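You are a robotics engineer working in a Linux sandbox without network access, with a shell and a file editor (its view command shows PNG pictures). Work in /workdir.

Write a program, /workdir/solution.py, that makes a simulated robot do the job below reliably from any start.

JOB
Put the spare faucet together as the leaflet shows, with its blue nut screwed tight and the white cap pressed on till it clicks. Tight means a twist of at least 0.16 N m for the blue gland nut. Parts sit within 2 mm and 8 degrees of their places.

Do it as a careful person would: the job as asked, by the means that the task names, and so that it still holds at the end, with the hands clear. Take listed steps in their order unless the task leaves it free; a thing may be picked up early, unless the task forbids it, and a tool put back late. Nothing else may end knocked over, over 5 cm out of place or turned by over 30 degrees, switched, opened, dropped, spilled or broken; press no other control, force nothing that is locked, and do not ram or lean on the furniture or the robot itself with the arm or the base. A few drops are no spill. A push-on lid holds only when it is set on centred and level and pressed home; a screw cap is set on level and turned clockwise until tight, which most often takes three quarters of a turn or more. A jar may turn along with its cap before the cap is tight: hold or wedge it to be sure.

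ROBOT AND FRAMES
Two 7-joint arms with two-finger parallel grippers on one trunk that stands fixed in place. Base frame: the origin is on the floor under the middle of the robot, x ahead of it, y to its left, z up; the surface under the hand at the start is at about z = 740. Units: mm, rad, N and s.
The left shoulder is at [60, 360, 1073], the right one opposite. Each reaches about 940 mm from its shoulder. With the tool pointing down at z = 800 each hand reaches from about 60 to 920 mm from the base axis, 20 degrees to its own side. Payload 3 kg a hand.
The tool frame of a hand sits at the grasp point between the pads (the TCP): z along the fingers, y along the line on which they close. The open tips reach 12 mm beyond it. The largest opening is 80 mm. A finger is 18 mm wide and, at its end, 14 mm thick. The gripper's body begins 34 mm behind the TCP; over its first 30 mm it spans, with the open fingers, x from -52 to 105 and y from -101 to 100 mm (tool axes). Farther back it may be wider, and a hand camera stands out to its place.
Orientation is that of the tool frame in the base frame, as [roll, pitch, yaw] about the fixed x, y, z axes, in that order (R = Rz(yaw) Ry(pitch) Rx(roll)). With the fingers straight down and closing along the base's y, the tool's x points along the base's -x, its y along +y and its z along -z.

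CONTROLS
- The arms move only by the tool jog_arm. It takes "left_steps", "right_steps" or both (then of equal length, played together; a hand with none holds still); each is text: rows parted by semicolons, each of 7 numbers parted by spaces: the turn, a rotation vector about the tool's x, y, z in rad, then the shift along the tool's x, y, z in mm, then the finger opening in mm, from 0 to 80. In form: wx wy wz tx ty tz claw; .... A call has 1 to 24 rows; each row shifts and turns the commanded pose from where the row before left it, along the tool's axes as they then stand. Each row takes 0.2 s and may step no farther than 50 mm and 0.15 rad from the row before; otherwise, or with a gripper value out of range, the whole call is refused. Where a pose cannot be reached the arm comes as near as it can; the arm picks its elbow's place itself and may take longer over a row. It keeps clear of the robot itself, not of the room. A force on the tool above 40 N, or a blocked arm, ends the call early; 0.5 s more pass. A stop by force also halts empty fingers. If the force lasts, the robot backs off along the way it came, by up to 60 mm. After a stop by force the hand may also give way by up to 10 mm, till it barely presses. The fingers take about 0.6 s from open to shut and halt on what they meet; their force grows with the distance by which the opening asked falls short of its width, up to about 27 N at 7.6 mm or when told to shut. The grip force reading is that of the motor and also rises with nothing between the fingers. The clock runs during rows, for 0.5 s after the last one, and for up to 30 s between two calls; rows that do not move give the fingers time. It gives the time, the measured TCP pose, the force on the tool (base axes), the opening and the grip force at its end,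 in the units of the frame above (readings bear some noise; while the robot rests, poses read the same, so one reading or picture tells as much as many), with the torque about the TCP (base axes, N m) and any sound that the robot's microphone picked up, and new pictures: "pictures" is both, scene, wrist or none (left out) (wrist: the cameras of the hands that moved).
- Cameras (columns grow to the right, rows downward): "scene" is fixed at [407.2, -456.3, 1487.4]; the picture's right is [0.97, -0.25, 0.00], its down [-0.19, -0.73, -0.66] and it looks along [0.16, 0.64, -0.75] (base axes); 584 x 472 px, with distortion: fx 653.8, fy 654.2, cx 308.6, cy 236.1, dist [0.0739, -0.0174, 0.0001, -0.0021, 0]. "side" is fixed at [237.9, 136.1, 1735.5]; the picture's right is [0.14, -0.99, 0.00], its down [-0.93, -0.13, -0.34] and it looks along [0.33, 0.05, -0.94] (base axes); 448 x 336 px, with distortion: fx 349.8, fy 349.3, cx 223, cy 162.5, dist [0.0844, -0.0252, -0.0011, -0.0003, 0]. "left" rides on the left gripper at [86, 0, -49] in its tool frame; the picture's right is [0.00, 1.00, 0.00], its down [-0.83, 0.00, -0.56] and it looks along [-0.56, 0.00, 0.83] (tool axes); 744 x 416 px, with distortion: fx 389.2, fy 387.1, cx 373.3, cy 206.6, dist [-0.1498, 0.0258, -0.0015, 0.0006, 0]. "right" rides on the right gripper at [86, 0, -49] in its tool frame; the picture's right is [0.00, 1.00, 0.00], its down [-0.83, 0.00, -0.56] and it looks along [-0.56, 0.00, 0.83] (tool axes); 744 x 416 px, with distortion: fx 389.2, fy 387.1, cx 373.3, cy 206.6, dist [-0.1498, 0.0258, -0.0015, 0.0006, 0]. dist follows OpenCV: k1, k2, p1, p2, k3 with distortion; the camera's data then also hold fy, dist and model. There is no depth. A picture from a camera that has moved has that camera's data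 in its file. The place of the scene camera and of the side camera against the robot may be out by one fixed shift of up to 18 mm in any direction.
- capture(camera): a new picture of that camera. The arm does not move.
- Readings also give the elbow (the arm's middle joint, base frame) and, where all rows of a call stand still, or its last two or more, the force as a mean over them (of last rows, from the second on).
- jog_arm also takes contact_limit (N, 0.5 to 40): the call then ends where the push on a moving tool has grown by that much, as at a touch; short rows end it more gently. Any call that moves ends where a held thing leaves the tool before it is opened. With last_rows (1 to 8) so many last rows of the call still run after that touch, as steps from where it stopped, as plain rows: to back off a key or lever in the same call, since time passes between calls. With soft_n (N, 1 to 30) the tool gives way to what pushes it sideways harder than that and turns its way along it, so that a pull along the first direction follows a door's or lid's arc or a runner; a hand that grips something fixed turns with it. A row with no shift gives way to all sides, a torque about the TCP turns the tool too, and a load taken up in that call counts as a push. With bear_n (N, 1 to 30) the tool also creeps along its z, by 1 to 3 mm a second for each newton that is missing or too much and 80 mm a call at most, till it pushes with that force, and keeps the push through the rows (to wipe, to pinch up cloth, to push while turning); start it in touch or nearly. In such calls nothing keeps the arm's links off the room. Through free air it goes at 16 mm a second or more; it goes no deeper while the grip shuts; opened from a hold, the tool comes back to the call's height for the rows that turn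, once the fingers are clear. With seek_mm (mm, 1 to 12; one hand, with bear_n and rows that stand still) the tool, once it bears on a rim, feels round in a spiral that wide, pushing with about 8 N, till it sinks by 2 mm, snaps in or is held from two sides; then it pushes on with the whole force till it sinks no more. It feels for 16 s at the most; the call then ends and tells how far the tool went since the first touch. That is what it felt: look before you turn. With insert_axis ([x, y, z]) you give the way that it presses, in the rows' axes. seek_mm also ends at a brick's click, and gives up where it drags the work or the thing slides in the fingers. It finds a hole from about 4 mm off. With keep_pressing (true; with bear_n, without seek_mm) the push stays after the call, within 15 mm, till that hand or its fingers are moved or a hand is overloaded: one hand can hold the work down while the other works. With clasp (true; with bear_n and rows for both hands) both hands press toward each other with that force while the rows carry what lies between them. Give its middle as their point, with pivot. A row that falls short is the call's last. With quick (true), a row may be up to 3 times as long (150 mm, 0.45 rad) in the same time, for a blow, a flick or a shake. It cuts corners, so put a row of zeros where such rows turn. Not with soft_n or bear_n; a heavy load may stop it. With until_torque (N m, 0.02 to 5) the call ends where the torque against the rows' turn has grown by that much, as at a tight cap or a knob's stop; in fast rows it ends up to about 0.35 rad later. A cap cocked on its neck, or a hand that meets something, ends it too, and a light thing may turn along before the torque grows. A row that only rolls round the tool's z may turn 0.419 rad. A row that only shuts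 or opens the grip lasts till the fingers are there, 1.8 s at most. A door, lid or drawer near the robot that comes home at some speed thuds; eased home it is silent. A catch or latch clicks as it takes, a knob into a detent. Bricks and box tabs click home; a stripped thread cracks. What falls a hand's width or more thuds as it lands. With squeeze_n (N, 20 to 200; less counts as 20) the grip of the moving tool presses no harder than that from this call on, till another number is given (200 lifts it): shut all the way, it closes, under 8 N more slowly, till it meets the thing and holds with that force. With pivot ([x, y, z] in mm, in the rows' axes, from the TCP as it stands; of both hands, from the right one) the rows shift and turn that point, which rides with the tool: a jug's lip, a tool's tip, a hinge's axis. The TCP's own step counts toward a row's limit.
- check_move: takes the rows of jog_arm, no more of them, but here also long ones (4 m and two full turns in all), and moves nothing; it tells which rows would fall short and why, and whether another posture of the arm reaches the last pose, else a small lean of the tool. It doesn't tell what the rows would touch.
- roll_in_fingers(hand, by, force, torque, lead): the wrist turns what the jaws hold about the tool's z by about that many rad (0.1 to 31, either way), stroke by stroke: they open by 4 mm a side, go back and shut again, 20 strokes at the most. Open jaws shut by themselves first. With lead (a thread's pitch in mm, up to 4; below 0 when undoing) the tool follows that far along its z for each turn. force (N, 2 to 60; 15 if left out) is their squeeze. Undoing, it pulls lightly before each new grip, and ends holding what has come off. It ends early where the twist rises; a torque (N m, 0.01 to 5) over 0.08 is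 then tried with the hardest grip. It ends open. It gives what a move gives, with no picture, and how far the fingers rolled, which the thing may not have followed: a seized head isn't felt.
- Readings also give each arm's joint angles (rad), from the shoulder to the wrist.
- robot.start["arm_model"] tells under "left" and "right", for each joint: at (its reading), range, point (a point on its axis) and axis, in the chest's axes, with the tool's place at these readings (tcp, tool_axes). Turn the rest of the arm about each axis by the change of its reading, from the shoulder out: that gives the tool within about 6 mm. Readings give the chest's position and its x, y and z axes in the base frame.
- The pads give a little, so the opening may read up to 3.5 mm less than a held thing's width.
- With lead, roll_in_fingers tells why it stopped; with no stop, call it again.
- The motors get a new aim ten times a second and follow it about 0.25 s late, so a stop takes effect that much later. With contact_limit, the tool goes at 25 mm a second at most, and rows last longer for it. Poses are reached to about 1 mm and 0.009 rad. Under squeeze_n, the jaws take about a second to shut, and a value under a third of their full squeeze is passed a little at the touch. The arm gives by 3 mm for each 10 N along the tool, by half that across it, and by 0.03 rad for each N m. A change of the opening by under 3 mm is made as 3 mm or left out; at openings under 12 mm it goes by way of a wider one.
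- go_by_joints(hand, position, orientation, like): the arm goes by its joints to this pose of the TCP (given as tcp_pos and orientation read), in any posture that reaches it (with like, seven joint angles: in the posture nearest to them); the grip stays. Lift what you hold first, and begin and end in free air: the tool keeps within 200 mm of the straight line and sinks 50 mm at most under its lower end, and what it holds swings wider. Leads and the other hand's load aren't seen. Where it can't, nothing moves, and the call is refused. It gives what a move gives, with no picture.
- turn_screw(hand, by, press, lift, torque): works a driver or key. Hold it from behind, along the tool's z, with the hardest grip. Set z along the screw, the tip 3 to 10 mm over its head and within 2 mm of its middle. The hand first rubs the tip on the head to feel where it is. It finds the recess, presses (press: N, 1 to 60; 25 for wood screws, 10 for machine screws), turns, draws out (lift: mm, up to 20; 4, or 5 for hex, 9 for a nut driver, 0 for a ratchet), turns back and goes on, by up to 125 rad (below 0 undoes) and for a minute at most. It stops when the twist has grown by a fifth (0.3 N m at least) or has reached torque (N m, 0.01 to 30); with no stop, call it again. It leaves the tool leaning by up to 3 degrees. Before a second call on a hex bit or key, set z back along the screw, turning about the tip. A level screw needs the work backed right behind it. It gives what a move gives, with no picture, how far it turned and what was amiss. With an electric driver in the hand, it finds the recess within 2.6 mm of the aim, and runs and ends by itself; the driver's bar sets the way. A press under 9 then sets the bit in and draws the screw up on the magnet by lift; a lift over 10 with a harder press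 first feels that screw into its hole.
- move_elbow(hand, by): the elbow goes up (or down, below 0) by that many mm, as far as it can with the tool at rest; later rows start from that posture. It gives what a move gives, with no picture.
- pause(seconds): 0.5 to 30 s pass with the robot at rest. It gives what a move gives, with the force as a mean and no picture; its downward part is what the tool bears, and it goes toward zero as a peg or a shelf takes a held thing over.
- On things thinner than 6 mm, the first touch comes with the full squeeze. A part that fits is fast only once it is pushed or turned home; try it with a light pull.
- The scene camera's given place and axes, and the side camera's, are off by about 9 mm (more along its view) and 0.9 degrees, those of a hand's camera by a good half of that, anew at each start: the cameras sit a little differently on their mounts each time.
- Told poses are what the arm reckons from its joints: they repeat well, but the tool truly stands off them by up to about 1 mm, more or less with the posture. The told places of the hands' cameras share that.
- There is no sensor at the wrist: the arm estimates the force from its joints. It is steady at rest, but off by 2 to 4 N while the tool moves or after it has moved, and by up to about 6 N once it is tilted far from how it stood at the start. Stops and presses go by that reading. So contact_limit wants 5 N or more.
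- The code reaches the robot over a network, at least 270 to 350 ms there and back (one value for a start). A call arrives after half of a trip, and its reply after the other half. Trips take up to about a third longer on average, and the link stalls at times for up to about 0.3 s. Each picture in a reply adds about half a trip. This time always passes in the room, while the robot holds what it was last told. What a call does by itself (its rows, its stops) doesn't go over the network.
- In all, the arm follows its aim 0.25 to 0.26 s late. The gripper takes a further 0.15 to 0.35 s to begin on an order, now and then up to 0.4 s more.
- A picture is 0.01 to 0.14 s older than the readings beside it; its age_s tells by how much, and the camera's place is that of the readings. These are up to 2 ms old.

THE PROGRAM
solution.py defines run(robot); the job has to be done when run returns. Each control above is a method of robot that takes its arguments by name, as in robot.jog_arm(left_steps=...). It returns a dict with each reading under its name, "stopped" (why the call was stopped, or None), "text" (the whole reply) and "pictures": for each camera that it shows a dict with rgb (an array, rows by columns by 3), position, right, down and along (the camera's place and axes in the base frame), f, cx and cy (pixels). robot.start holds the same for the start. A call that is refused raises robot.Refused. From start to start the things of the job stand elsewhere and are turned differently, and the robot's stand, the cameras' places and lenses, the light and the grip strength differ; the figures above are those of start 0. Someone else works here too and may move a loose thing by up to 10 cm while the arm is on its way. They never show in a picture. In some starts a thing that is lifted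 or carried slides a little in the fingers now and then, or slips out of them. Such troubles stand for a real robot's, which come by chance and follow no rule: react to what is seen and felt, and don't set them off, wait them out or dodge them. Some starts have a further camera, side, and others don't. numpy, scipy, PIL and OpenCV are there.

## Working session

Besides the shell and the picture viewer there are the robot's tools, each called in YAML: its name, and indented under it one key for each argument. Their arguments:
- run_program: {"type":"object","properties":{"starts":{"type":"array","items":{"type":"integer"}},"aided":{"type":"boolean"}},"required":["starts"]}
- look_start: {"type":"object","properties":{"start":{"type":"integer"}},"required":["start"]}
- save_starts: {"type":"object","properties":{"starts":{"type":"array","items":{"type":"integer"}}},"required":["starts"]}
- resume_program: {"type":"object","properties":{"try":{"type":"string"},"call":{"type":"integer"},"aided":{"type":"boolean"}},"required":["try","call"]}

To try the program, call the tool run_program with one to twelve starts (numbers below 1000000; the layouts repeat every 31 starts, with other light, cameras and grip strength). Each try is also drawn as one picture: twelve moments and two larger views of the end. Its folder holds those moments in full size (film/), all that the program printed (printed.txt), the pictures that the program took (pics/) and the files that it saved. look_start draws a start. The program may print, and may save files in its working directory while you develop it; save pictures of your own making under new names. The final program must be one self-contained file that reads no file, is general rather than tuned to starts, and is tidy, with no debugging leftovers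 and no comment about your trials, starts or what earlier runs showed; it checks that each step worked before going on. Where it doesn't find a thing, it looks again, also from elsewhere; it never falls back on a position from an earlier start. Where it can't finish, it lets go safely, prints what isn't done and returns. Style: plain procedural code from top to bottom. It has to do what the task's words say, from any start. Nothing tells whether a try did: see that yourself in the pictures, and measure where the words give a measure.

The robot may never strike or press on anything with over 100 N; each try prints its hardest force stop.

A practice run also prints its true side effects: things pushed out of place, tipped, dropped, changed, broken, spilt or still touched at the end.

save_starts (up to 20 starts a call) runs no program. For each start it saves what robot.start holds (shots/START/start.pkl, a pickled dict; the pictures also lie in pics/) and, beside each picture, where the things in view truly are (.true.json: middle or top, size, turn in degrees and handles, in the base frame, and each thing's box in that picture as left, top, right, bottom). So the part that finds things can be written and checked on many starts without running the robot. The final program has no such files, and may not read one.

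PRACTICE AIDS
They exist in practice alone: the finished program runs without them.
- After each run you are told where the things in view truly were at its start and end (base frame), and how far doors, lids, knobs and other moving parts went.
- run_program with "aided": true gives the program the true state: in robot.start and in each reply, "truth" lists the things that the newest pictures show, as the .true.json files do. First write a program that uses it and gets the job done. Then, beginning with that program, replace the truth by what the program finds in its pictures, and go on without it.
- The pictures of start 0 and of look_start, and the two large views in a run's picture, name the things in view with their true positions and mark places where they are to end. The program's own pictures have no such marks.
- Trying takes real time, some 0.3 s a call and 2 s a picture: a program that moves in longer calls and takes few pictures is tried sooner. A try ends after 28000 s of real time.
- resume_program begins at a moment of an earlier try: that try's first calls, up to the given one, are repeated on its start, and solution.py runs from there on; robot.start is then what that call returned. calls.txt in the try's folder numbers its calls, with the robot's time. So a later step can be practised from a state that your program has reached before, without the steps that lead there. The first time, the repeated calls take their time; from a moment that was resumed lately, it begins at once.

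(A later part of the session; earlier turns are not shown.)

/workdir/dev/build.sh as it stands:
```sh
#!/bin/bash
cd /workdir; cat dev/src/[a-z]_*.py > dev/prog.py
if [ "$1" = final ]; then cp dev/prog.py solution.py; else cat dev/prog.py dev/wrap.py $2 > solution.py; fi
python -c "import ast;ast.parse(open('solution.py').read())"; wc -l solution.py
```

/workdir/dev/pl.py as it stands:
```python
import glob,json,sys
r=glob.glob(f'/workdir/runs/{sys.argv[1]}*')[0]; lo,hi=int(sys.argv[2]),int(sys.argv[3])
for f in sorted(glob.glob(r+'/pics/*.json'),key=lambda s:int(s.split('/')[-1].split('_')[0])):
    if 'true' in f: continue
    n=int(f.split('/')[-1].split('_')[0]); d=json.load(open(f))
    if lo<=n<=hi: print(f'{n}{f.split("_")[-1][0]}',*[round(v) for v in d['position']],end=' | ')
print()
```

```bash
cd /workdir; cat dev/src/e_steps.py; cat dev/src/b_move.py
```

```text
# ---------------------------------------------------------------- fitting a part

def tcp_for(height, yaw):
    """The TCP that puts the held part's foot on the bore's axis, that high over the rim."""
    return on_axis(height) - frame(yaw, world['lean']) @ world['held']['offset']


def press(force, **options):
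    """Push down with this force; returns how far the hand sank."""
    before = measured('left')[0][2]
    jog('left', [[0] * 6] * 6, bear_n=force, **options)
    adopt_pose('left')
    return before - world['left']['p'][2]


def press_cap():
    for force in (14, 20, 26):
        if 'snap' not in world['heard']:
            press(force)
    if 'snap' not in world['heard']:
        raise Trouble('it did not click')


def touch_top(height, yaw):
    """Bring the shut fingertips down on to what ends that high over the rim; returns where the TCP should then be."""
    hand, top = 'left', on_axis(height + TIP)
    world[hand]['opening'] = 0
    travel(hand, top + (0, 0, 14), yaw, world['lean'])
    move(hand, top - (0, 0, 3), step=1.5, contact_limit=7)
    return top


def put_on(name):
    """Bring the held part down the bore's axis, as far as it goes or the fingers can follow it."""
    hand, part = 'left', PARTS[name]
    top = 0 if 'spindle' in world['todo'] else SPINDLE_TOP
    goal = -4 if name == 'nut' else max(part['seat'], 0.8 - part['tips'])
    yaw = fitting_yaw(name, world['held']['turned'])
    travel(hand, tcp_for(top + 12, yaw), yaw, world['lean'])
    move_exactly(hand, tcp_for(top + 2, yaw))
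    aim = tcp_for(goal, yaw)
    move(hand, aim - (0, 0, 0 if goal > part['seat'] and name != 'nut' else 2), step=1.5, contact_limit=7)
    short = measured(hand)[0][2] - aim[2]
    for options in ({}, {'seek_mm': 3}, {'seek_mm': 3}):          # feeling round at the bottom would turn the disc
        if short > 2.5:
            short -= press(8, **options)
    drops = top == 0 and name != 'spindle'
    if short > (2.5 if drops else 7):
        raise Trouble('it does not go in')
    if drops:                             # let go while it rests on the bore's lip, it could tumble
        press(11)
    if name == 'cap':
        press_cap()
    let_go()


def look_at_faucet(back, height, turn=0):
    """A picture from this far beside the bore's axis and this high over the rim, or the nearest in reach."""
    hand = 'left'
    az = bearing(hand, world['bore'])
    for nearer, yaw in itertools.product(range(0, 200, 4), (turn, az + 45, az + 80)):
        p = on_axis(height) - spin(yaw) @ (back, 0, 0) - frame(yaw, 0) @ eye(hand) - spin(az) @ (nearer, 0, 0)
        if in_reach(hand, p, yaw, 0):
            travel(hand, p, yaw, 0)
            return shoot(hand)
    raise Trouble('the faucet is out of reach')


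def lever_error():
    """How far the lever's handle points off the spout, or None if there is no handle."""
    direction, width = direction_of([look_at_faucet(90, 160)], 'blue', 52, PARTS['lever']['seat'] + 5)
    return wrap(direction - world['spout']) if 10 < width < 25 else None


def shows_top(cam, name):
    """Whether the picture of the faucet shows the part's top where it belongs."""
    part, away = PARTS[name], heading(cam, world['bore'])
    radius, _, top = part['drums'][0]
    if name == 'strainer':
        points = np.vstack([arc(r, 1.5, away, 80)[0] for r in (3, 5, 7)])
    else:
        points = arc(0.8 * radius, top, away + 180 * (part['seat'] > -15), 70)[0]
    tones = sample(cam['tones'], project(cam, points + on_axis(part['seat'])))
    rim = sample(cam['tones'], project(cam, arc(16.3, 0, away, 110)[0] + world['bore']))
    light, grey = tones[:, 0] - np.median(rim[:, 0]), tones[:, 2] - tones[:, 1]
    matches = {'strainer': light + grey > -1.85, 'seat ring': grey - light > 1.4, 'disc': light + grey > -0.8}
    return np.mean(matches.get(name, colour_masks(tones)[part['colour']])) > 0.6


def finger_over_bore(height):
    """Bring one fingertip over the bore; returns the TCP that puts it on the axis, that high over the rim."""
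    hand, yaw = 'left', bearing('left', world['bore']) + 20
    p = on_axis(height) - frame(yaw, world['lean']) @ FINGER
    world[hand]['opening'] = 30
    travel(hand, p + (0, 0, 25 - height), yaw, world['lean'])
    return p


def clear_mouth(name):
    """A part that has stuck in the bore's mouth goes back to the table or, if too deep to grip, is pushed on.

    Returns whether it may be in its place.
    """
    hand, lean = 'left', world['lean']
    cam = look_at_faucet(70, 100)
    wall = np.vstack([arc(15.5, -depth, heading(cam, world['bore']), 55)[0] for depth in (2, 5, 8)])
    if np.mean(colour_masks(sample(cam['tones'], project(cam, wall + world['bore'])))['brass']) > 0.8:
        return True
    world['parts'][name] = dict(pose=np.r_[on_axis(-14), 0], tipped=90, rough=True)
    grip = dict(hand=hand, p=on_axis(over_tips(lean) + 1.5), yaw=0, lean=lean, opening=45)
    world[hand]['opening'] = grip['opening']
    travel(hand, grip['p'] + (0, 0, 25), 0, lean)
    try:
        grasp(name, grip)
    except Trouble:
        del world['parts'][name]
        move(hand, finger_over_bore(-16), step=1.5, contact_limit=18)
        return True
    set_down()
    return False


def seen_in_place(name):
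    if name == 'lever':
        return lever_error() is not None
    deep = PARTS[name]['seat'] < -15
    if deep and name != 'spindle' and not clear_mouth(name):
        return False
    view = (30, 125) if deep else (60, 140)
    return any(shows_top(look_at_faucet(*view, turn), name) for turn in (0, -50))


def align_disc():
    """Turn the disc in the bore under one finger, until its windows lie across the spout."""
    hand = 'left'
    for allowed in (3, 3, 4, 5, 6):
        windows = disc_windows(look_at_faucet(30, 125), on_axis(PARTS['disc']['seat']), 9)
        error = wrap(windows - world['spout'] - 90, 180)
        if abs(error) < allowed:
            return
        lower(hand, finger_over_bore(PARTS['disc']['seat'] + 14))
        press(6)
        twist = world[hand]['axes'].T @ (0, 0, -np.radians(np.clip(1.2 * error, -40, 40)) / 6)
        jog(hand, [[*twist, 0, 0, 0]] * 6, bear_n=6, pivot=FINGER.tolist())
        adopt_pose(hand)
    raise Trouble('its windows do not lie across the spout')


def seat_spindle():
    """Press the parts home through the spindle, whose height tells if they all lie flat."""
    hand, top = 'left', touch_top(SPINDLE_TOP, fitting_yaw('spindle', 0))
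    for force in (12, 25):
        press(force)
        high = world[hand]['p'][2] - top[2]
        if high < 1.8:
            break
    move_exactly(hand, top + (0, 0, 14))
    if not -6 < high < 2.5:
        raise Trouble('the parts in the bore do not stack up to their height')
    set_fingers(hand, 24)
    square_spindle(top - (0, 0, 17))


def screw_nut():
    """Turn the nut down by quarter turns, until twice in a row it holds against more twist than is asked for."""
    hand, lean = 'left', world['lean']
    p, yaw = on_axis(over_tips(lean)), bearing(hand, world['bore']) + 45
    world[hand]['opening'] = 54
    travel(hand, p + (0, 0, 25), yaw, lean)
    lower(hand, p)
    held = 0
    for _ in range(20):
        move_exactly(hand, p, yaw, lean)
        set_fingers(hand, 0)
        stopped = move(hand, p - (0, 0, 1), yaw - 90, until_torque=0.3)
        turned = yaw - world[hand]['yaw']
        world['screwed'] += turned
        held = held + 1 if stopped and turned < 35 else 0
        set_fingers(hand, 54)
        if held == 2:
            break
    if held < 2 or world['screwed'] < 800:
        raise Trouble('the nut did not run down and tighten')


def straighten_lever():
    """Shut the fingers on the handle over the spout until it points along it."""
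    hand = 'left'
    for allowed in (3, 4, 6):
        error = lever_error()
        if error is None:
            break
        if abs(error) < allowed:
            return
        world[hand]['opening'] = 70
        p = on_axis(PARTS['lever']['seat'] - 2 + TIP) + 45 * spin(world['spout'])[:, 0]
        travel(hand, p + (0, 0, 25), wrap(world['spout'], 180), 0)
        lower(hand, p)
        set_fingers(hand, 14)
        set_fingers(hand, 40)
    raise Trouble('the lever does not point along the spout')


def finish_cap():
    """A cap that came out of the fingers on the lever has still to be pressed home."""
    if 'snap' not in world['heard']:
        touch_top(PARTS['cap']['seat'] + PARTS['cap']['drums'][-1][2], 0)
        press_cap()
    straighten_lever()


FINISH = {'disc': align_disc, 'spindle': seat_spindle, 'nut': screw_nut, 'lever': straighten_lever, 'cap': finish_cap}


def recover():
    """Get the hands free and up after a step that failed. The part in question has to be found anew."""
    for name in world['todo'][:1]:
        world['parts'].pop(name, None)
    for hand in SHOULDER:
        opening = world['reply'][hand + '_opening']
        if 'held' not in world and opening > world[hand]['opening'] + 2:
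            set_fingers(hand, opening + 10)
        if 'retreat' in world[hand]:
            move(hand, world[hand].pop('retreat'))
        rise(hand)
        unwind(hand)
    if 'held' in world:
        if world['reply'][world['held']['hand'] + '_opening'] > world['held']['width'] - 5:
            set_down()
        else:
            let_go()


def persist(task, step, tries):
    """Do the step with the first of these arguments, and with the next whenever it fails."""
    for count, arguments in enumerate(tries):
        try:
            if count:
                recover()
            return step(*arguments)
        except Trouble as trouble:
            print(f'{task}: {trouble}')
    raise Lost(f'{task} failed {len(tries)} times')


def fit(name):
    """Fetch the part and put it on, unless a try that was cut short has left it in its place."""
    if name not in world['parts'] and world['brought'] == name and seen_in_place(name):
        return
    for _ in range(6):
        if take(name):
            break
        set_down()
    else:
        raise Trouble('it could not be brought to lie as needed')
    world.update(brought=name, heard='')
    put_on(name)
    if not seen_in_place(name):
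        raise Trouble('it is not in its place')


def prepare(shift, turn):
    """Find the faucet, the parts and what is in the way."""
    cams = survey(shift, turn)
    rough = max((spot_bore(cam) for cam in cams), key=lambda spot: spot[0])[1]
    p, yaw, lean = view_pose(rough, 260, bearing('left', rough), 0)
    travel('left', drawn_in('left', p, yaw, lean), yaw, lean)
    bore, close = calibrate('left', np.r_[spot_bore(shoot('left'))[1], 0], measure_bore)
    world['bore'] = bore[:3]
    world['spout'], width = direction_of(close, 'brass', 45, -30)
    if not 8 < width < 50:
        raise Trouble('the spout was not seen')
    world['faucet'], world['under'] = np.vstack(faucet_pieces()), under_faucet()
    cams = [mounted(cam, world['left']['mount']) for cam in cams]
    world['first'] = cams + [cam for cam in close if cam['stance'][0][2] > RIM + 65]
    note_parts(cams)
    map_obstacles(cams)
    aslant = bearing('left', bore) + 46
    world['lean'] = next((lean for lean in range(20) if in_reach('left', on_axis(CARRY - RIM), aslant, lean)), 20)


def withdraw():
    recover()
    for hand in ('right', 'left'):
        park(hand)


def run(robot):
    world.clear()
    world.update(robot=robot, reply=robot.start, parts={}, todo=list(PARTS), failed=[], fixed=np.zeros((0, 3)),
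                 brought=None, fallen=None, screwed=0.0, heard='')
    for hand in SHOULDER:
        world[hand] = dict(opening=80.0, mount=np.zeros(6))
        adopt_pose(hand)
    try:
        persist('finding the faucet', prepare, SURVEYS)
        for name in PARTS:
            persist(f'fitting the {name}', fit, [[name]] * 14)
            if name in FINISH:
                persist(f'finishing the {name}', FINISH[name], [[]] * 3)
            world['todo'].remove(name)
            fitted = dict(pose=np.r_[on_axis(PARTS[name]['seat']), world['spout']], tipped=0)
            world['fixed'] = np.vstack([world['fixed'], part_points(name, fitted)[::2]])
    except (Lost, robot.Refused) as reason:
        print(f'Not done: {", ".join(world["todo"])} ({reason})')
    try:
        persist('moving the hands clear', withdraw, [[]] * 3)
    except (Lost, robot.Refused) as reason:
        print(f'The hands are not clear ({reason})')
# ---------------------------------------------------------------- moving

def spin(yaw):
    return Rotation.from_euler('z', yaw, degrees=True).as_matrix()


def frame(yaw, lean):
    """Tool axes with the fingers down; a positive lean points them away from the camera."""
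    return spin(yaw) @ Rotation.from_euler('y', -lean, degrees=True).as_matrix() @ np.diag([-1.0, 1.0, -1.0])


def wrap(angle, period=360.0):
    return (angle + period / 2) % period - period / 2


def bearing(hand, p):
    x, y = np.asarray(p)[:2] - SHOULDER[hand][:2]
    return np.degrees(np.arctan2(y, x))


def distance(hand, p):
    return np.linalg.norm(np.asarray(p)[..., :2] - SHOULDER[hand][:2], axis=-1)


def wrist_at(p, yaw, lean):
    return np.asarray(p) - WRIST * frame(yaw, lean)[:, 2]


def in_reach(hand, p, yaw, lean):
    """Whether the arm gets there without stretching fully or running a wrist joint to its end."""
    fingers = frame(yaw, lean)[:, 2]
    wrist = p - WRIST * fingers
    arm, az = wrist - SHOULDER[hand], bearing(hand, wrist)
    stretch = np.hypot(arm @ fingers, np.sqrt(arm @ arm - (arm @ fingers) ** 2) - WRIST_OFFSET)
    outward = np.degrees(np.arcsin(fingers @ spin(az)[:, 0]))
    wound = SIDE[hand] * (yaw - az)
    return stretch <= ARM and distance(hand, wrist) > 290 + 7 * max(0, outward) and -190 <= wound <= 108


def drawn_in(hand, p, yaw, lean):
    """The nearest place, higher or closer to the shoulder, that is in reach and clear of what stands on the table."""
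    points, ways = obstacles(), itertools.product(range(0, 400, 5), range(0, 120, 20))
    for back, up in sorted(ways, key=lambda way: way[0] + 0.4 * way[1]):
        nearer = p + spin(bearing(hand, p)) @ (-back, 0, up)
        if in_reach(hand, nearer, yaw, lean) and clearance(points, nearer, yaw, lean, 80) > 15:
            return nearer
    raise Trouble('a place to look from is out of reach')


def measured(hand):
    reply = world['reply']
    axes = Rotation.from_euler('xyz', reply[hand + '_orientation']).as_matrix()
    return np.array(reply[hand + '_tcp_pos'], float), axes


def adopt_pose(hand):
    """Take the measured pose for the commanded one; the last joint tells how the wrist is wound."""
    p, axes = measured(hand)
    wound = bearing(hand, p) + SIDE[hand] * np.degrees(world['reply'][hand + '_joint angles'][6])
    yaw = wound + wrap(np.degrees(np.arctan2(-axes[0, 1], axes[1, 1])) - wound)
    world[hand].update(p=p, axes=axes, yaw=yaw, lean=np.degrees(np.arcsin(-axes[2, 0])))


def jog(hand, rows, **options):
    """Play the rows and return why they were stopped, or None."""
    for first in range(0, len(rows), 24):
        text = '; '.join(' '.join(f'{v:.5f}' for v in [*row, world[hand]['opening']]) for row in rows[first:first + 24])
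        world['reply'] = world['robot'].jog_arm(**{hand + '_steps': text}, **options)
        world['heard'] += world['reply'].get('heard') or ''
        if world['reply']['stopped']:
            return world['reply']['stopped']
    return None


def move(hand, p, yaw=None, lean=None, step=45.0, **limit):
    """Move straight. With a limit of force or torque, the result says whether that ended the move."""
    arm = world[hand]
    start = np.array([*arm['p'], arm['yaw'], arm['lean']])
    goal = np.array([*p, arm['yaw'] if yaw is None else yaw, arm['lean'] if lean is None else lean], float)
    way = goal - start
    count = max(np.linalg.norm(way[:3]) / step, np.linalg.norm(way[3:]) / 7.0, 0.5)
    count = int(np.ceil(count if limit else 1.5 * count))
    rows, here, axes = [], arm['p'], arm['axes']
    for t in np.arange(1, count + 1) / count:
        pose = start + way * (t if limit else t * t * (3 - 2 * t))
        turned = frame(*pose[3:])
        rows.append([*Rotation.from_matrix(axes.T @ turned).as_rotvec(), *(axes.T @ (pose[:3] - here))])
        here, axes = pose[:3], turned
    stopped = jog(hand, rows, **limit)
    if not stopped:
        arm.update(p=goal[:3], axes=axes, yaw=goal[3], lean=goal[4])
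        if not limit and np.linalg.norm(measured(hand)[0] - goal[:3]) > 15:
            adopt_pose(hand)
            raise Trouble('the arm fell short of its aim')
        return False
    if 'contact_limit' in limit and 'as much as was asked' in stopped:
        along = np.clip((measured(hand)[0] - start[:3]) @ way[:3] / (way[:3] @ way[:3]), 0, 1)
        arm['p'] = start[:3] + along * way[:3]
        return True
    adopt_pose(hand)
    if 'until_torque' in limit and ('torque' in stopped or 'twist' in stopped):
        return True
    raise Trouble(stopped)


def settle(hand):
    """Take out what error a move in free air has left."""
    arm = world[hand]
    p = arm['p']
    for _ in range(3):
        here, axes = measured(hand)
        twisted = Rotation.from_matrix(axes.T @ arm['axes']).magnitude() > 0.012
        if np.linalg.norm((here - p) * (1, 1, 0.6)) < 0.6 and not twisted:
            return
        arm.update(p=here, axes=axes if twisted else arm['axes'])
        move(hand, p)
    if np.linalg.norm(measured(hand)[0] - p) > 6:
        adopt_pose(hand)
        raise Trouble('the arm does not get there')


def move_exactly(hand, p, yaw=None, lean=None):
    move(hand, p, yaw, lean)
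    settle(hand)


def lower(hand, p):
    """Go down where nothing should be in the way."""
    free = world['reply'][hand + '_contact_force'][2]
    met = move(hand, p, step=5, contact_limit=9) or measured(hand)[0][2] > p[2] + 2.5
    if not met:
        settle(hand)
    if met or world['reply'][hand + '_contact_force'][2] > free + 9:
        raise Trouble('the hand met something on its way down')


def set_fingers(hand, opening):
    world[hand]['opening'] = float(np.clip(opening, 0, 80))
    jog(hand, [[0] * 6] * 2)
    return world['reply'][hand + '_opening']


def raise_elbow(hand):
    """The elbow drifts sideways as the hand moves, to where the forearm could meet a wall."""
    arm = world[hand]
    out = SIDE[hand] * (world['reply'][hand + '_elbow'] - SHOULDER[hand])
    aside = out @ spin(bearing(hand, wrist_at(arm['p'], arm['yaw'], arm['lean'])))[:, 1]
    if abs(aside) > 55 or (aside > 20 and out[1] > 30):
        world['reply'] = world['robot'].move_elbow(hand=hand, by=100)


def glide(hand, p, yaw, lean):
    """Move straight with the elbow kept up; in stages near the shoulder, where it drifts fast."""
    arm = world[hand]
    start, goal = np.array([*arm['p'], arm['yaw'], arm['lean']]), np.array([*p, yaw, lean])
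    near = min(distance(hand, wrist_at(pose[:3], *pose[3:])) for pose in (start, goal)) < 530
    stages = 1 + near * int(np.linalg.norm((goal - start) * (0.5, 0.5, 1, 1, 2)) / 55)
    for pose in np.linspace(start, goal, stages + 1)[1:]:
        raise_elbow(hand)
        move(hand, pose[:3], *pose[3:])
    raise_elbow(hand)


def rise(hand):
    arm = world[hand]
    if arm['p'][2] < CARRY - 1:
        glide(hand, (*arm['p'][:2], CARRY), arm['yaw'], arm['lean'])


def travel(hand, p, yaw, lean):
    """Go up, across and down, turning on the robot's side of the table if the way is tight."""
    if p is not PARK[hand]:
        park('right' if hand == 'left' else 'left')
    rise(hand)
    arm = world[hand]
    start = np.array([*arm['p'], arm['yaw'], arm['lean']])
    goal = np.array([p[0], p[1], max(p[2], CARRY), yaw, lean])
    poses = start + np.linspace(0, 1, 15)[:, None] * (goal - start)
    room = [clearance(world['fixed'], pose[:3], *pose[3:], arm['opening']) for pose in poses]
    reached = all(in_reach(hand, pose[:3], *pose[3:]) for pose in poses[2:-2])
    if min(room) < min(room[0], room[-1], 25) - 3 or not reached:
        middle = np.r_[SHOULDER[hand][:2] + 560 * spin(bearing(hand, world.get('bore', p)))[:2, 0], CARRY + 20]
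        glide(hand, middle, start[3], 0)
        glide(hand, middle, yaw, 0)
    glide(hand, goal[:3], yaw, lean)
    if p[2] < CARRY:
        glide(hand, p, yaw, lean)
    settle(hand)


def unwind(hand):
    """Go back to the first posture by the joints if the shoulder or the wrist has flipped; straight moves cannot."""
    robot = world['robot']
    position, orientation, joints = (robot.start[hand + key] for key in ('_tcp_pos', '_orientation', '_joint angles'))
    if np.abs(world['reply'][hand + '_joint angles'][:5:2]).max() > 1.8:
        with contextlib.suppress(robot.Refused):
            world['reply'] = robot.go_by_joints(hand=hand, position=position, orientation=orientation, like=joints)
            adopt_pose(hand)


def park(hand):
    if np.linalg.norm(world[hand]['p'] - PARK[hand]) > 10:
        travel(hand, PARK[hand], bearing(hand, PARK[hand]), 0)
```

```bash
cd /workdir; for s in 7104 7111 7112 7114; do echo == $s; cat runs/090_start$s/printed.txt | cut -c1-200 | head -30; done; head -20 runs/090_start7114/calls.txt; ls runs/090_start7114
```

```text
== 7104
fitting the seat ring: stopped in row 4 (left hand): the held thing left the tool; the commanded pose is now the measured one
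== 7111
fitting the seat ring: the looks of the right camera do not agree
fitting the nut: stopped in row 5 (left hand): the force on the tool passed its limit at 40 N (the readings are from after the stop); the commanded pose is now the measured one
== 7112
fitting the strainer: it is not in its place
== 7114
1 1.5 s jog_arm
2 3.0 s jog_arm
3 4.5 s jog_arm
4 5.9 s jog_arm
5 7.4 s jog_arm
6 9.0 s move_elbow
7 10.5 s jog_arm
8 12.0 s jog_arm
9 13.4 s jog_arm
10 14.9 s jog_arm
11 16.0 s jog_arm
12 17.1 s jog_arm
13 17.7 s capture
14 21.1 s jog_arm
15 21.4 s capture
16 23.4 s jog_arm
17 25.1 s jog_arm
18 25.4 s capture
19 27.2 s jog_arm
20 28.9 s jog_arm
calls.txt
film
film.png
pics
printed.txt
solution.py
```

```bash
cd /workdir; cat dev/wrap.py; dev/build.sh dev; python dev/t_end.py 090
```

```text
# ======== development logging (not part of the program)
import pickle as _pickle, sys as _sys, time as _time
_KEY={'strainer':'strainer','seat ring':'seat ring','disc':'valve disc','spindle':'spindle','packing ring':'packing','nut':'gland','lever':'faucet lever','cap':'lever cap'}
_log={'n':0,'truth':{}}
class _Spy:
    def __init__(s,r): s.r=r; s.start=r.start; s.Refused=r.Refused
    def __getattr__(s,k):
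        f=getattr(s.r,k)
        def g(**kw):
            r=f(**kw); _log['call']=_log.get('call',0)+1
            if isinstance(r,dict) and 'left_tcp_pos' in r and k!='capture':
                h='right' if 'right_steps' in kw or kw.get('hand')=='right' else 'left'; fr=_sys._getframe(1); st=[]
                while fr and fr.f_code.co_name!='run': st.append(fr.f_code.co_name); fr=fr.f_back
                A=Rotation.from_euler('xyz',r[h+'_orientation']).as_matrix()
                open('log.txt','a').write(f"{_log['call']} {r['clock']} {'<'.join(st[1:5])} {h[0]} {r[h+'_tcp_pos']} y{np.degrees(np.arctan2(-A[0,1],A[1,1])):.1f} l{np.degrees(np.arcsin(-A[2,0])):.1f} F{r[h+'_contact_force']} Tz{r[h+'_wrist_torque'][2]} o{r[h+'_opening']} e{np.round(r[h+'_elbow']).astype(int)} { {a:b for a,b in kw.items() if 'steps' not in a} or ''} {r.get('heard') or ''} {(r.get('stopped') or '')[:110]}\n")
            if k=='capture':
                fr=_sys._getframe(2); fr=fr.f_back if fr.f_code.co_name=='debug_shot' else fr; h=kw['camera']; tag=fr.f_code.co_name; name=world['todo'][0].replace(' ','') if world.get('todo') else 'end'
                for t in r.get('truth',[]): _log['truth'][t['name']]=t
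                p=dict(r['pictures'][h]); p['rgb']=cv2.imencode('.png',p['rgb'])[1]
                W={q:world[q] for q in ('held','bore','lean','spout','parts','todo','fallen') if q in world}
                _log['n']+=1
                _pickle.dump(dict(pic=p,hand=h,arm=dict(world[h]),reply={a:b for a,b in world['reply'].items() if a not in('pictures','arm_model','truth')},truth=r.get('truth'),world=W),open(f"p{_log['n']:03d}_{name}_{tag}.pkl",'wb'))
                if 'held' in world and r.get('truth'):
                    H=world['held']; t=[t for t in r['truth'] if _KEY[H['name']] in t['name']]
                    if t:
                        t=t[0]; P,A=measured(h); c=np.array(t['centre'],float)
                        if H['name']=='lever': c-=28.5*spin(t['yaw'])[:,0]
                        c[2]-=t['size'][2]/2 if t['tilt']<1 else PARTS[H['name']]['drums'][-1][2]/2
                        e=(c-P)@A-H['offset']
                        if (np.abs(e).max()>1.9 or t['tilt']>2) and not H['tipped']: print('   ~slid',H['name'],tag,_log['n'],np.round(e,1),'tilt',t['tilt'],'yaw',round(wrap(t['yaw']-world[h]['yaw']-H['turned'])))
            elif isinstance(r,dict):
                if k=='move_elbow': _log['el']=_log.get('el',0)+1; False and print('   ~elbow',world['reply'][kw['hand']+'_elbow'],r[kw['hand']+'_elbow'],r['stopped'],round(r['clock']-world['reply']['clock'],1),np.round(np.array(r[kw['hand']+'_tcp_pos'])-world['reply'][kw['hand']+'_tcp_pos'],1))
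                if r.get('heard'): print('   ~heard',r['heard'],r['clock'])
                if r.get('stopped') and 'as much as was asked' not in r['stopped'] and 'torque grew' not in r['stopped'] and 'it sank' not in r['stopped'] and k=='jog_arm': print('   ~stop',r['clock'],r['stopped'][:150],r['left_tcp_pos'],r['left_opening'])
                _log['elbow']=max(_log.get('elbow',(0,0)),(round(r['left_elbow'][1]),r['clock'])); _log['q7']=max(_log.get('q7',0),abs(r['left_joint angles'][6]) if k=='jog_arm' else 0)
            return r
        return g
def debug_shot(hand): shoot(hand)
_run=run; _choose=choose_grip; _prepare=prepare
def choose_grip(name):
    c=_choose(name)
    if not c or 'held' in world: return c
    k=(name,c['hand'],c['lean'],c['direct'],round(c['yaw']/8),round(c['p'][0]/20))
    k=(name,c['hand'],c['lean'],c['direct'],round(c['yaw']/25),round(c['p'][0]/50))
    if k!=_log.get('c') and not c['direct']: print('  plan',name,c['hand'][0],round(c['yaw']),round(c['lean']),'' if c['direct'] else f"relay {c['release']} w{c['width']}",*np.round(world['parts'][name]['pose'][[0,1,3]]).astype(int),world['parts'][name]['tipped'] or '')
    _log['c']=k; return c
def prepare(*a):
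    _prepare(*a); print('prepared',np.round(world['bore'][:2],1),round(world['spout'],1),'lean',world['lean'],'missing',[n for n in PARTS if n not in world['parts']])
    _pickle.dump({k:v for k,v in world.items() if k not in('robot','reply')},open('world.pkl','wb'))
def run(robot):
    t=_time.process_time()
    try: _run(_Spy(robot))
    finally: print('END',_log.get('el'),'elbow',_log.get('elbow'),'q7',_log.get('q7'),'cpu',round(_time.process_time()-t),'pics',_log['n'],'todo',world.get('todo'))
1563 solution.py
```

View /workdir/dev/m.png

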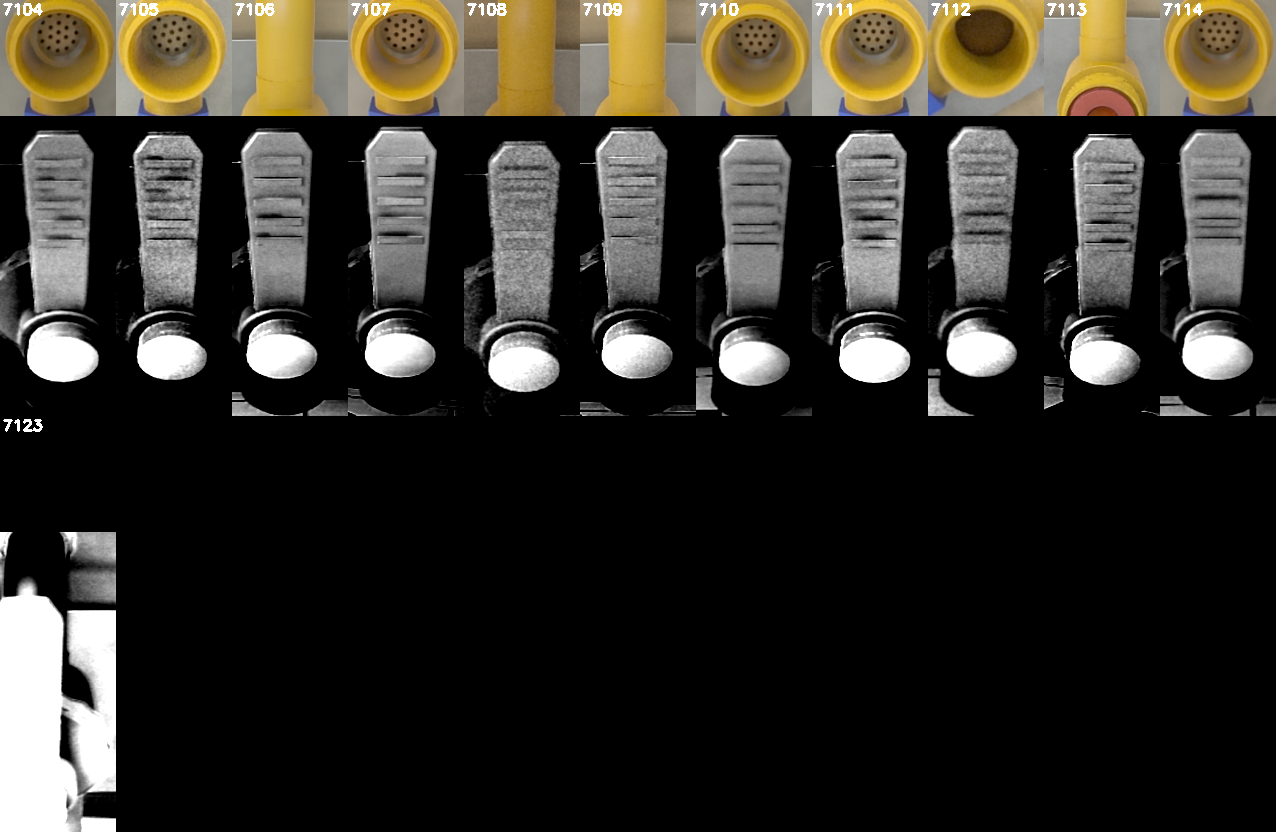

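run_program:
  starts: [7114,7112,7111]

```text
start 7114: the program ran to its end; ended at 813 s after 483 calls; force stops 0; side effects: none; picture: runs/091_start7114/film.png
truly, at the start (base frame, mm): steel strainer cup middle [631.0, 176.0, 746.0], turned -123.0 degrees; black seat ring middle [545.0, -39.0, 745.0], turned 66.0 degrees; white valve disc middle [799.0, 262.0, 745.0], turned 80.0 degrees; brass spindle middle [779.0, -237.0, 766.0], turned -22.0 degrees; red packing ring middle [559.0, 173.0, 745.0], turned -21.0 degrees; blue faucet lever middle [615.0, 9.0, 746.0], turned 95.0 degrees; blue gland nut middle [793.0, -137.0, 748.0], turned -37.0 degrees; white lever cap middle [617.0, 350.0, 746.0], turned -78.0 degrees
truly, at the end (base frame, mm): steel strainer cup middle [720.0, 70.0, 800.0], turned -89.0 degrees; black seat ring middle [720.0, 70.0, 811.0], turned 104.0 degrees; white valve disc middle [720.0, 70.0, 822.0], turned 90.0 degrees; brass spindle middle [720.0, 70.0, 854.0], turned 0.0 degrees; red packing ring middle [720.0, 70.0, 841.0], turned 0.0 degrees; blue faucet lever middle [692.0, 70.0, 867.0], turned -180.0 degrees; blue gland nut middle [720.0, 70.0, 844.0], turned 32.0 degrees; white lever cap middle [720.0, 70.0, 880.0], turned -78.0 degrees; fan wheel middle [620.0, -460.0, 761.0], turned -90.0 degrees
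prepared [719.7  70.6] -180.0 lean 0 missing []
  plan spindle r 10 0 relay 0 w11 776 -235 0 
  plan nut r 20 0 relay 0 w43.7 794 -136 0 
   ~heard snap 796.9
END 2 elbow (362, 498.8) q7 1.485 cpu 18 pics 53 todo []

start 7112: the program ran to its end; ended at 773 s after 454 calls; force stops 0; side effects: none; picture: runs/091_start7112/film.png
truly, at the start (base frame, mm): steel strainer cup middle [689.0, -2.0, 746.0], turned -25.0 degrees; black seat ring middle [722.0, -61.0, 745.0], turned -43.0 degrees; white valve disc middle [721.0, 241.0, 745.0], turned -115.0 degrees; brass spindle middle [651.0, -88.0, 766.0], turned -149.0 degrees; red packing ring middle [624.0, 158.0, 745.0], turned -40.0 degrees; blue faucet lever middle [636.0, -221.0, 746.0], turned 135.0 degrees; blue gland nut middle [527.0, 85.0, 748.0], turned -159.0 degrees; white lever cap middle [665.0, 307.0, 746.0], turned 94.0 degrees
truly, at the end (base frame, mm): steel strainer cup middle [770.0, 70.0, 800.0], turned -60.0 degrees; black seat ring middle [770.0, 70.0, 811.0], turned -104.0 degrees; white valve disc middle [769.0, 70.0, 822.0], turned -89.0 degrees; brass spindle middle [770.0, 70.0, 854.0], turned -90.0 degrees; red packing ring middle [770.0, 71.0, 841.0], turned -20.0 degrees; blue faucet lever middle [742.0, 71.0, 867.0], turned 179.0 degrees; blue gland nut middle [770.0, 70.0, 844.0], turned -131.0 degrees; white lever cap middle [770.0, 70.0, 880.0], turned 103.0 degrees; fan wheel middle [670.0, -460.0, 761.0], turned -90.0 degrees
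prepared [769.9  71. ] 179.5 lean 0 missing []
  plan lever r -48 0 relay 0 w22 654 -243 132 
   ~heard snap 755.1
END 2 elbow (361, 772.4) q7 1.593 cpu 19 pics 54 todo []

start 7111: the program ran to its end; ended at 807 s after 487 calls; force stops 0; side effects: none; picture: runs/091_start7111/film.png
truly, at the start (base frame, mm): steel strainer cup middle [557.0, 96.0, 746.0], turned 28.0 degrees; black seat ring middle [786.0, -146.0, 745.0], turned 68.0 degrees; white valve disc middle [610.0, 247.0, 745.0], turned 123.0 degrees; brass spindle middle [684.0, -167.0, 766.0], turned 132.0 degrees; red packing ring middle [775.0, 342.0, 745.0], turned 171.0 degrees; blue faucet lever middle [562.0, -191.0, 746.0], turned 3.0 degrees; blue gland nut middle [596.0, -1.0, 748.0], turned 25.0 degrees; white lever cap middle [507.0, 123.0, 746.0], turned 149.0 degrees; fan wheel middle [570.0, -460.0, 761.0], turned -90.0 degrees
truly, at the end (base frame, mm): steel strainer cup middle [669.0, 70.0, 800.0], turned 25.0 degrees; black seat ring middle [670.0, 71.0, 811.0], turned 121.0 degrees; white valve disc middle [670.0, 70.0, 822.0], turned -88.0 degrees; brass spindle middle [670.0, 70.0, 854.0], turned 179.0 degrees; red packing ring middle [671.0, 70.0, 841.0], turned -179.0 degrees; blue faucet lever middle [642.0, 71.0, 867.0], turned 179.0 degrees; blue gland nut middle [670.0, 70.0, 844.0], turned -11.0 degrees; white lever cap middle [670.0, 70.0, 880.0], turned 178.0 degrees; fan wheel middle [570.0, -460.0, 761.0], turned -90.0 degrees; faucet leaflet middle [920.0, 127.0, 873.0], turned -87.0 degrees
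prepared [669.6  69.9] -180.0 lean 0 missing []
  plan seat ring r 40 0 relay 0 w26.5 785 -147 0 
  plan spindle l -40 9 relay 9 w11 682 -165 0 
   ~heard snap 789.5
END 3 elbow (361, 443.6) q7 2.11 cpu 19 pics 53 todo []
```

```bash
cd /workdir; python dev/pl.py 090_start7112 1 32; python dev/pl.py 090_start7123 70 200 | tail -8
```

```text
12l 548 84 1086 | 15l 595 336 1105 | 18l 407 336 1125 | 25l 411 2 1121 | 31l 631 134 1061 | 
72l 718 93 940 | 77l 630 288 852 | 80l 629 287 835 | 110l 764 14 953 | 117l 774 54 978 | 121l 468 54 851 | 126l 468 52 834 | 156l 764 14 954 | 165l 774 53 978 | 181r 682 -91 959 | 185r 689 -89 900 | 193r 666 -140 869 | 200r 734 4 860 | 
```

```bash
cd /workdir; for s in 7104 7111 7112 7114; do echo == $s; grep -v "jog_arm$\|capture$\|move_elbow$" runs/090_start$s/calls.txt | head; done; grep -n "press<put_on" runs/091_start7114/log.txt runs/091_start7112/log.txt runs/091_start7111/log.txt | cut -c1-260; python dev/pl.py 090_start7112 32 110; python dev/pl.py 090_start7123 500 2000 | tail -c 400
```

```text
== 7104
== 7111
== 7112
== 7114
runs/091_start7114/log.txt:61:75 110.5 press<put_on<fit<persist l [720.0, 69.9, 856.7] y-0.1 l-0.0 F[-0.9, 1.0, 10.3] Tz-0.06 o26.5 e[ 325  264 1238] {'bear_n': 11}  
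runs/091_start7114/log.txt:89:107 154.5 press<put_on<fit<persist l [720.6, 70.6, 856.8] y-0.2 l0.2 F[1.9, 0.7, 11.2] Tz-0.06 o24.8 e[ 324  262 1238] {'bear_n': 11}  
runs/091_start7114/log.txt:117:139 197.8 press<put_on<fit<persist l [719.3, 70.7, 856.8] y-11.0 l-0.0 F[-0.3, 1.1, 11.0] Tz-0.04 o26.2 e[ 325  264 1238] {'bear_n': 11}  
runs/091_start7112/log.txt:57:72 110.4 press<put_on<fit<persist l [769.1, 70.7, 859.6] y0.2 l0.3 F[-4.0, 0.4, 7.9] Tz0.3 o26.6 e[ 346  256 1190] {'bear_n': 8}  
runs/091_start7112/log.txt:58:73 112.5 press<put_on<fit<persist l [769.0, 70.4, 857.7] y0.2 l-0.0 F[-6.4, 0.6, 10.6] Tz0.28 o26.6 e[ 347  255 1188] {'bear_n': 11}  
runs/091_start7112/log.txt:82:101 154.5 press<put_on<fit<persist l [770.3, 70.3, 857.8] y-0.3 l0.1 F[-1.5, 1.0, 11.5] Tz0.27 o25.2 e[ 347  253 1187] {'bear_n': 11}  
runs/091_start7112/log.txt:111:134 205.8 press<put_on<fit<persist l [770.5, 71.2, 857.9] y-65.5 l-0.0 F[-7.3, 2.2, 12.0] Tz0.16 o26.2 e[ 354  271 1184] {'bear_n': 11}  
runs/091_start7111/log.txt:59:73 105.5 press<put_on<fit<persist l [669.5, 69.6, 857.3] y0.1 l0.0 F[-6.3, 1.9, 9.7] Tz0.15 o26.0 e[ 291  248 1275] {'bear_n': 11}  
runs/091_start7111/log.txt:154:181 270.4 press<put_on<fit<persist l [670.4, 70.3, 857.5] y-0.0 l0.1 F[-2.8, 2.3, 10.5] Tz0.04 o25.6 e[ 293  252 1275] {'bear_n': 11}  
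runs/091_start7111/log.txt:182:213 320.6 press<put_on<fit<persist l [669.6, 70.0, 857.5] y55.4 l-0.0 F[-4.5, 0.4, 9.8] Tz0.02 o26.2 e[ 288  243 1275] {'bear_n': 11}  
runs/091_start7111/log.txt:297:341 512.2 press<put_on<fit<persist l [671.1, 70.0, 860.4] y-0.2 l-0.3 F[5.1, -1.9, 0.6] Tz0.03 o43.0 e[ 297  262 1275] {'bear_n': 8}  
33l 685 89 1065 | 36l 688 88 1005 | 38l 670 39 974 | 42l 768 158 965 | 48l 733 -6 965 | 55l 685 138 954 | 61l 685 88 940 | 67l 623 -57 864 | 72l 623 -56 830 | 74l 623 -60 830 | 97l 709 75 939 | 
500r 644 -154 854 | 530l 478 100 848 | 535l 480 100 831 | 554l 712 79 1013 | 556l 712 79 1013 | 562l 573 197 849 | 564l 573 199 833 | 585l 762 26 994 | 587l 712 80 1014 | 
```

```bash
cd /workdir; python dev/pl.py 090_start7112 74 220; echo; python dev/pl.py 091_start7112 25 140; echo; cat dev/pc.py; cat dev/pm.py
```

```text
74l 623 -60 830 | 97l 709 75 939 | 122l 708 74 938 | 127l 756 55 963 | 131l 756 54 963 | 135l 557 84 1078 | 138l 603 338 1097 | 145l 414 338 1115 | 154l 418 2 1112 | 159l 492 -38 910 | 163l 427 20 840 | 171l 424 16 864 | 174l 423 16 830 | 192l 708 74 939 | 200l 757 54 962 | 207l 678 -134 863 | 211l 678 -135 830 | 

26l 412 2 1121 | 32l 630 135 1061 | 36l 686 89 1065 | 39l 688 88 1005 | 45l 669 39 974 | 49l 769 159 964 | 57l 733 -6 965 | 62l 686 138 955 | 67l 686 87 939 | 72l 622 -56 863 | 74l 623 -57 830 | 77l 623 -60 830 | 98l 707 74 939 | 104l 755 55 963 | 110l 680 -134 863 | 112l 678 -134 829 | 133l 708 74 938 | 

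import sys,glob
run=glob.glob(f'/workdir/runs/{sys.argv[1]}*')[0]
pics=sorted(int(f.split('/')[-1].split('_')[0]) for f in glob.glob(run+'/pics/*.png')); pics=[p for p in pics if p]
caps=[int(l.split()[0]) for l in open(run+'/calls.txt') if 'capture' in l]
print(' '.join(f'{p}:{c}' for p,c in zip(pics,caps) if int(sys.argv[2])<=p<=int(sys.argv[3])))
import sys,glob,cv2,numpy as np
run=glob.glob(f'/workdir/runs/{sys.argv[1]}*')[0]; cols=int(sys.argv[2]); ims=[]
for n in sys.argv[3:]:
    f=glob.glob(f'{run}/pics/{int(n):03d}_*.png')[0]; im=cv2.imread(f); s=1280/cols/im.shape[1]
    im=cv2.resize(im,None,fx=s,fy=s,interpolation=cv2.INTER_AREA); cv2.putText(im,n,(5,20),0,0.7,(255,255,255),2); ims.append(im)
while len(ims)%cols: ims.append(ims[0]*0)
cv2.imwrite('/workdir/dev/m.png',np.vstack([np.hstack(ims[i:i+cols]) for i in range(0,len(ims),cols)]))
```

```bash
cd /workdir; python dev/pc.py 090_start7112 60 200; sed -n 60,110p runs/090_start7112/calls.txt | tr '\n' '|'; python dev/pm.py 090_start7112 3 74 97 122 127 159 163 171 192 200
```

```text
61:49 67:54 72:58 74:60 97:78 122:99 127:103 131:107 135:110 138:113 145:119 154:127 159:131 163:135 171:142 174:145 192:161 200:168
60 89.7 s capture|61 91.4 s jog_arm|62 93.3 s jog_arm|63 95.3 s jog_arm|64 97.3 s jog_arm|65 100.0 s jog_arm|66 101.3 s jog_arm|67 102.4 s jog_arm|68 104.5 s jog_arm|69 106.5 s jog_arm|70 108.6 s jog_arm|71 110.7 s jog_arm|72 112.1 s jog_arm|73 113.3 s jog_arm|74 114.6 s jog_arm|75 115.6 s jog_arm|76 116.7 s jog_arm|77 117.8 s jog_arm|78 118.1 s capture|79 119.6 s jog_arm|80 120.6 s jog_arm|81 121.9 s jog_arm|82 123.7 s jog_arm|83 125.9 s jog_arm|84 127.6 s jog_arm|85 133.4 s jog_arm|86 135.3 s jog_arm|87 136.8 s move_elbow|88 138.7 s jog_arm|89 139.7 s jog_arm|90 140.8 s jog_arm|91 141.8 s jog_arm|92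 144.3 s jog_arm|93 145.9 s jog_arm|94 148.0 s jog_arm|95 153.7 s jog_arm|96 155.6 s jog_arm|97 156.8 s jog_arm|98 157.8 s jog_arm|99 158.2 s capture|100 159.7 s jog_arm|101 163.2 s jog_arm|102 164.3 s jog_arm|103 164.6 s capture|104 165.9 s jog_arm|105 167.0 s jog_arm|106 168.0 s jog_arm|107 168.3 s capture|108 170.1 s jog_arm|109 174.4 s jog_arm|110 174.8 s capture|
```

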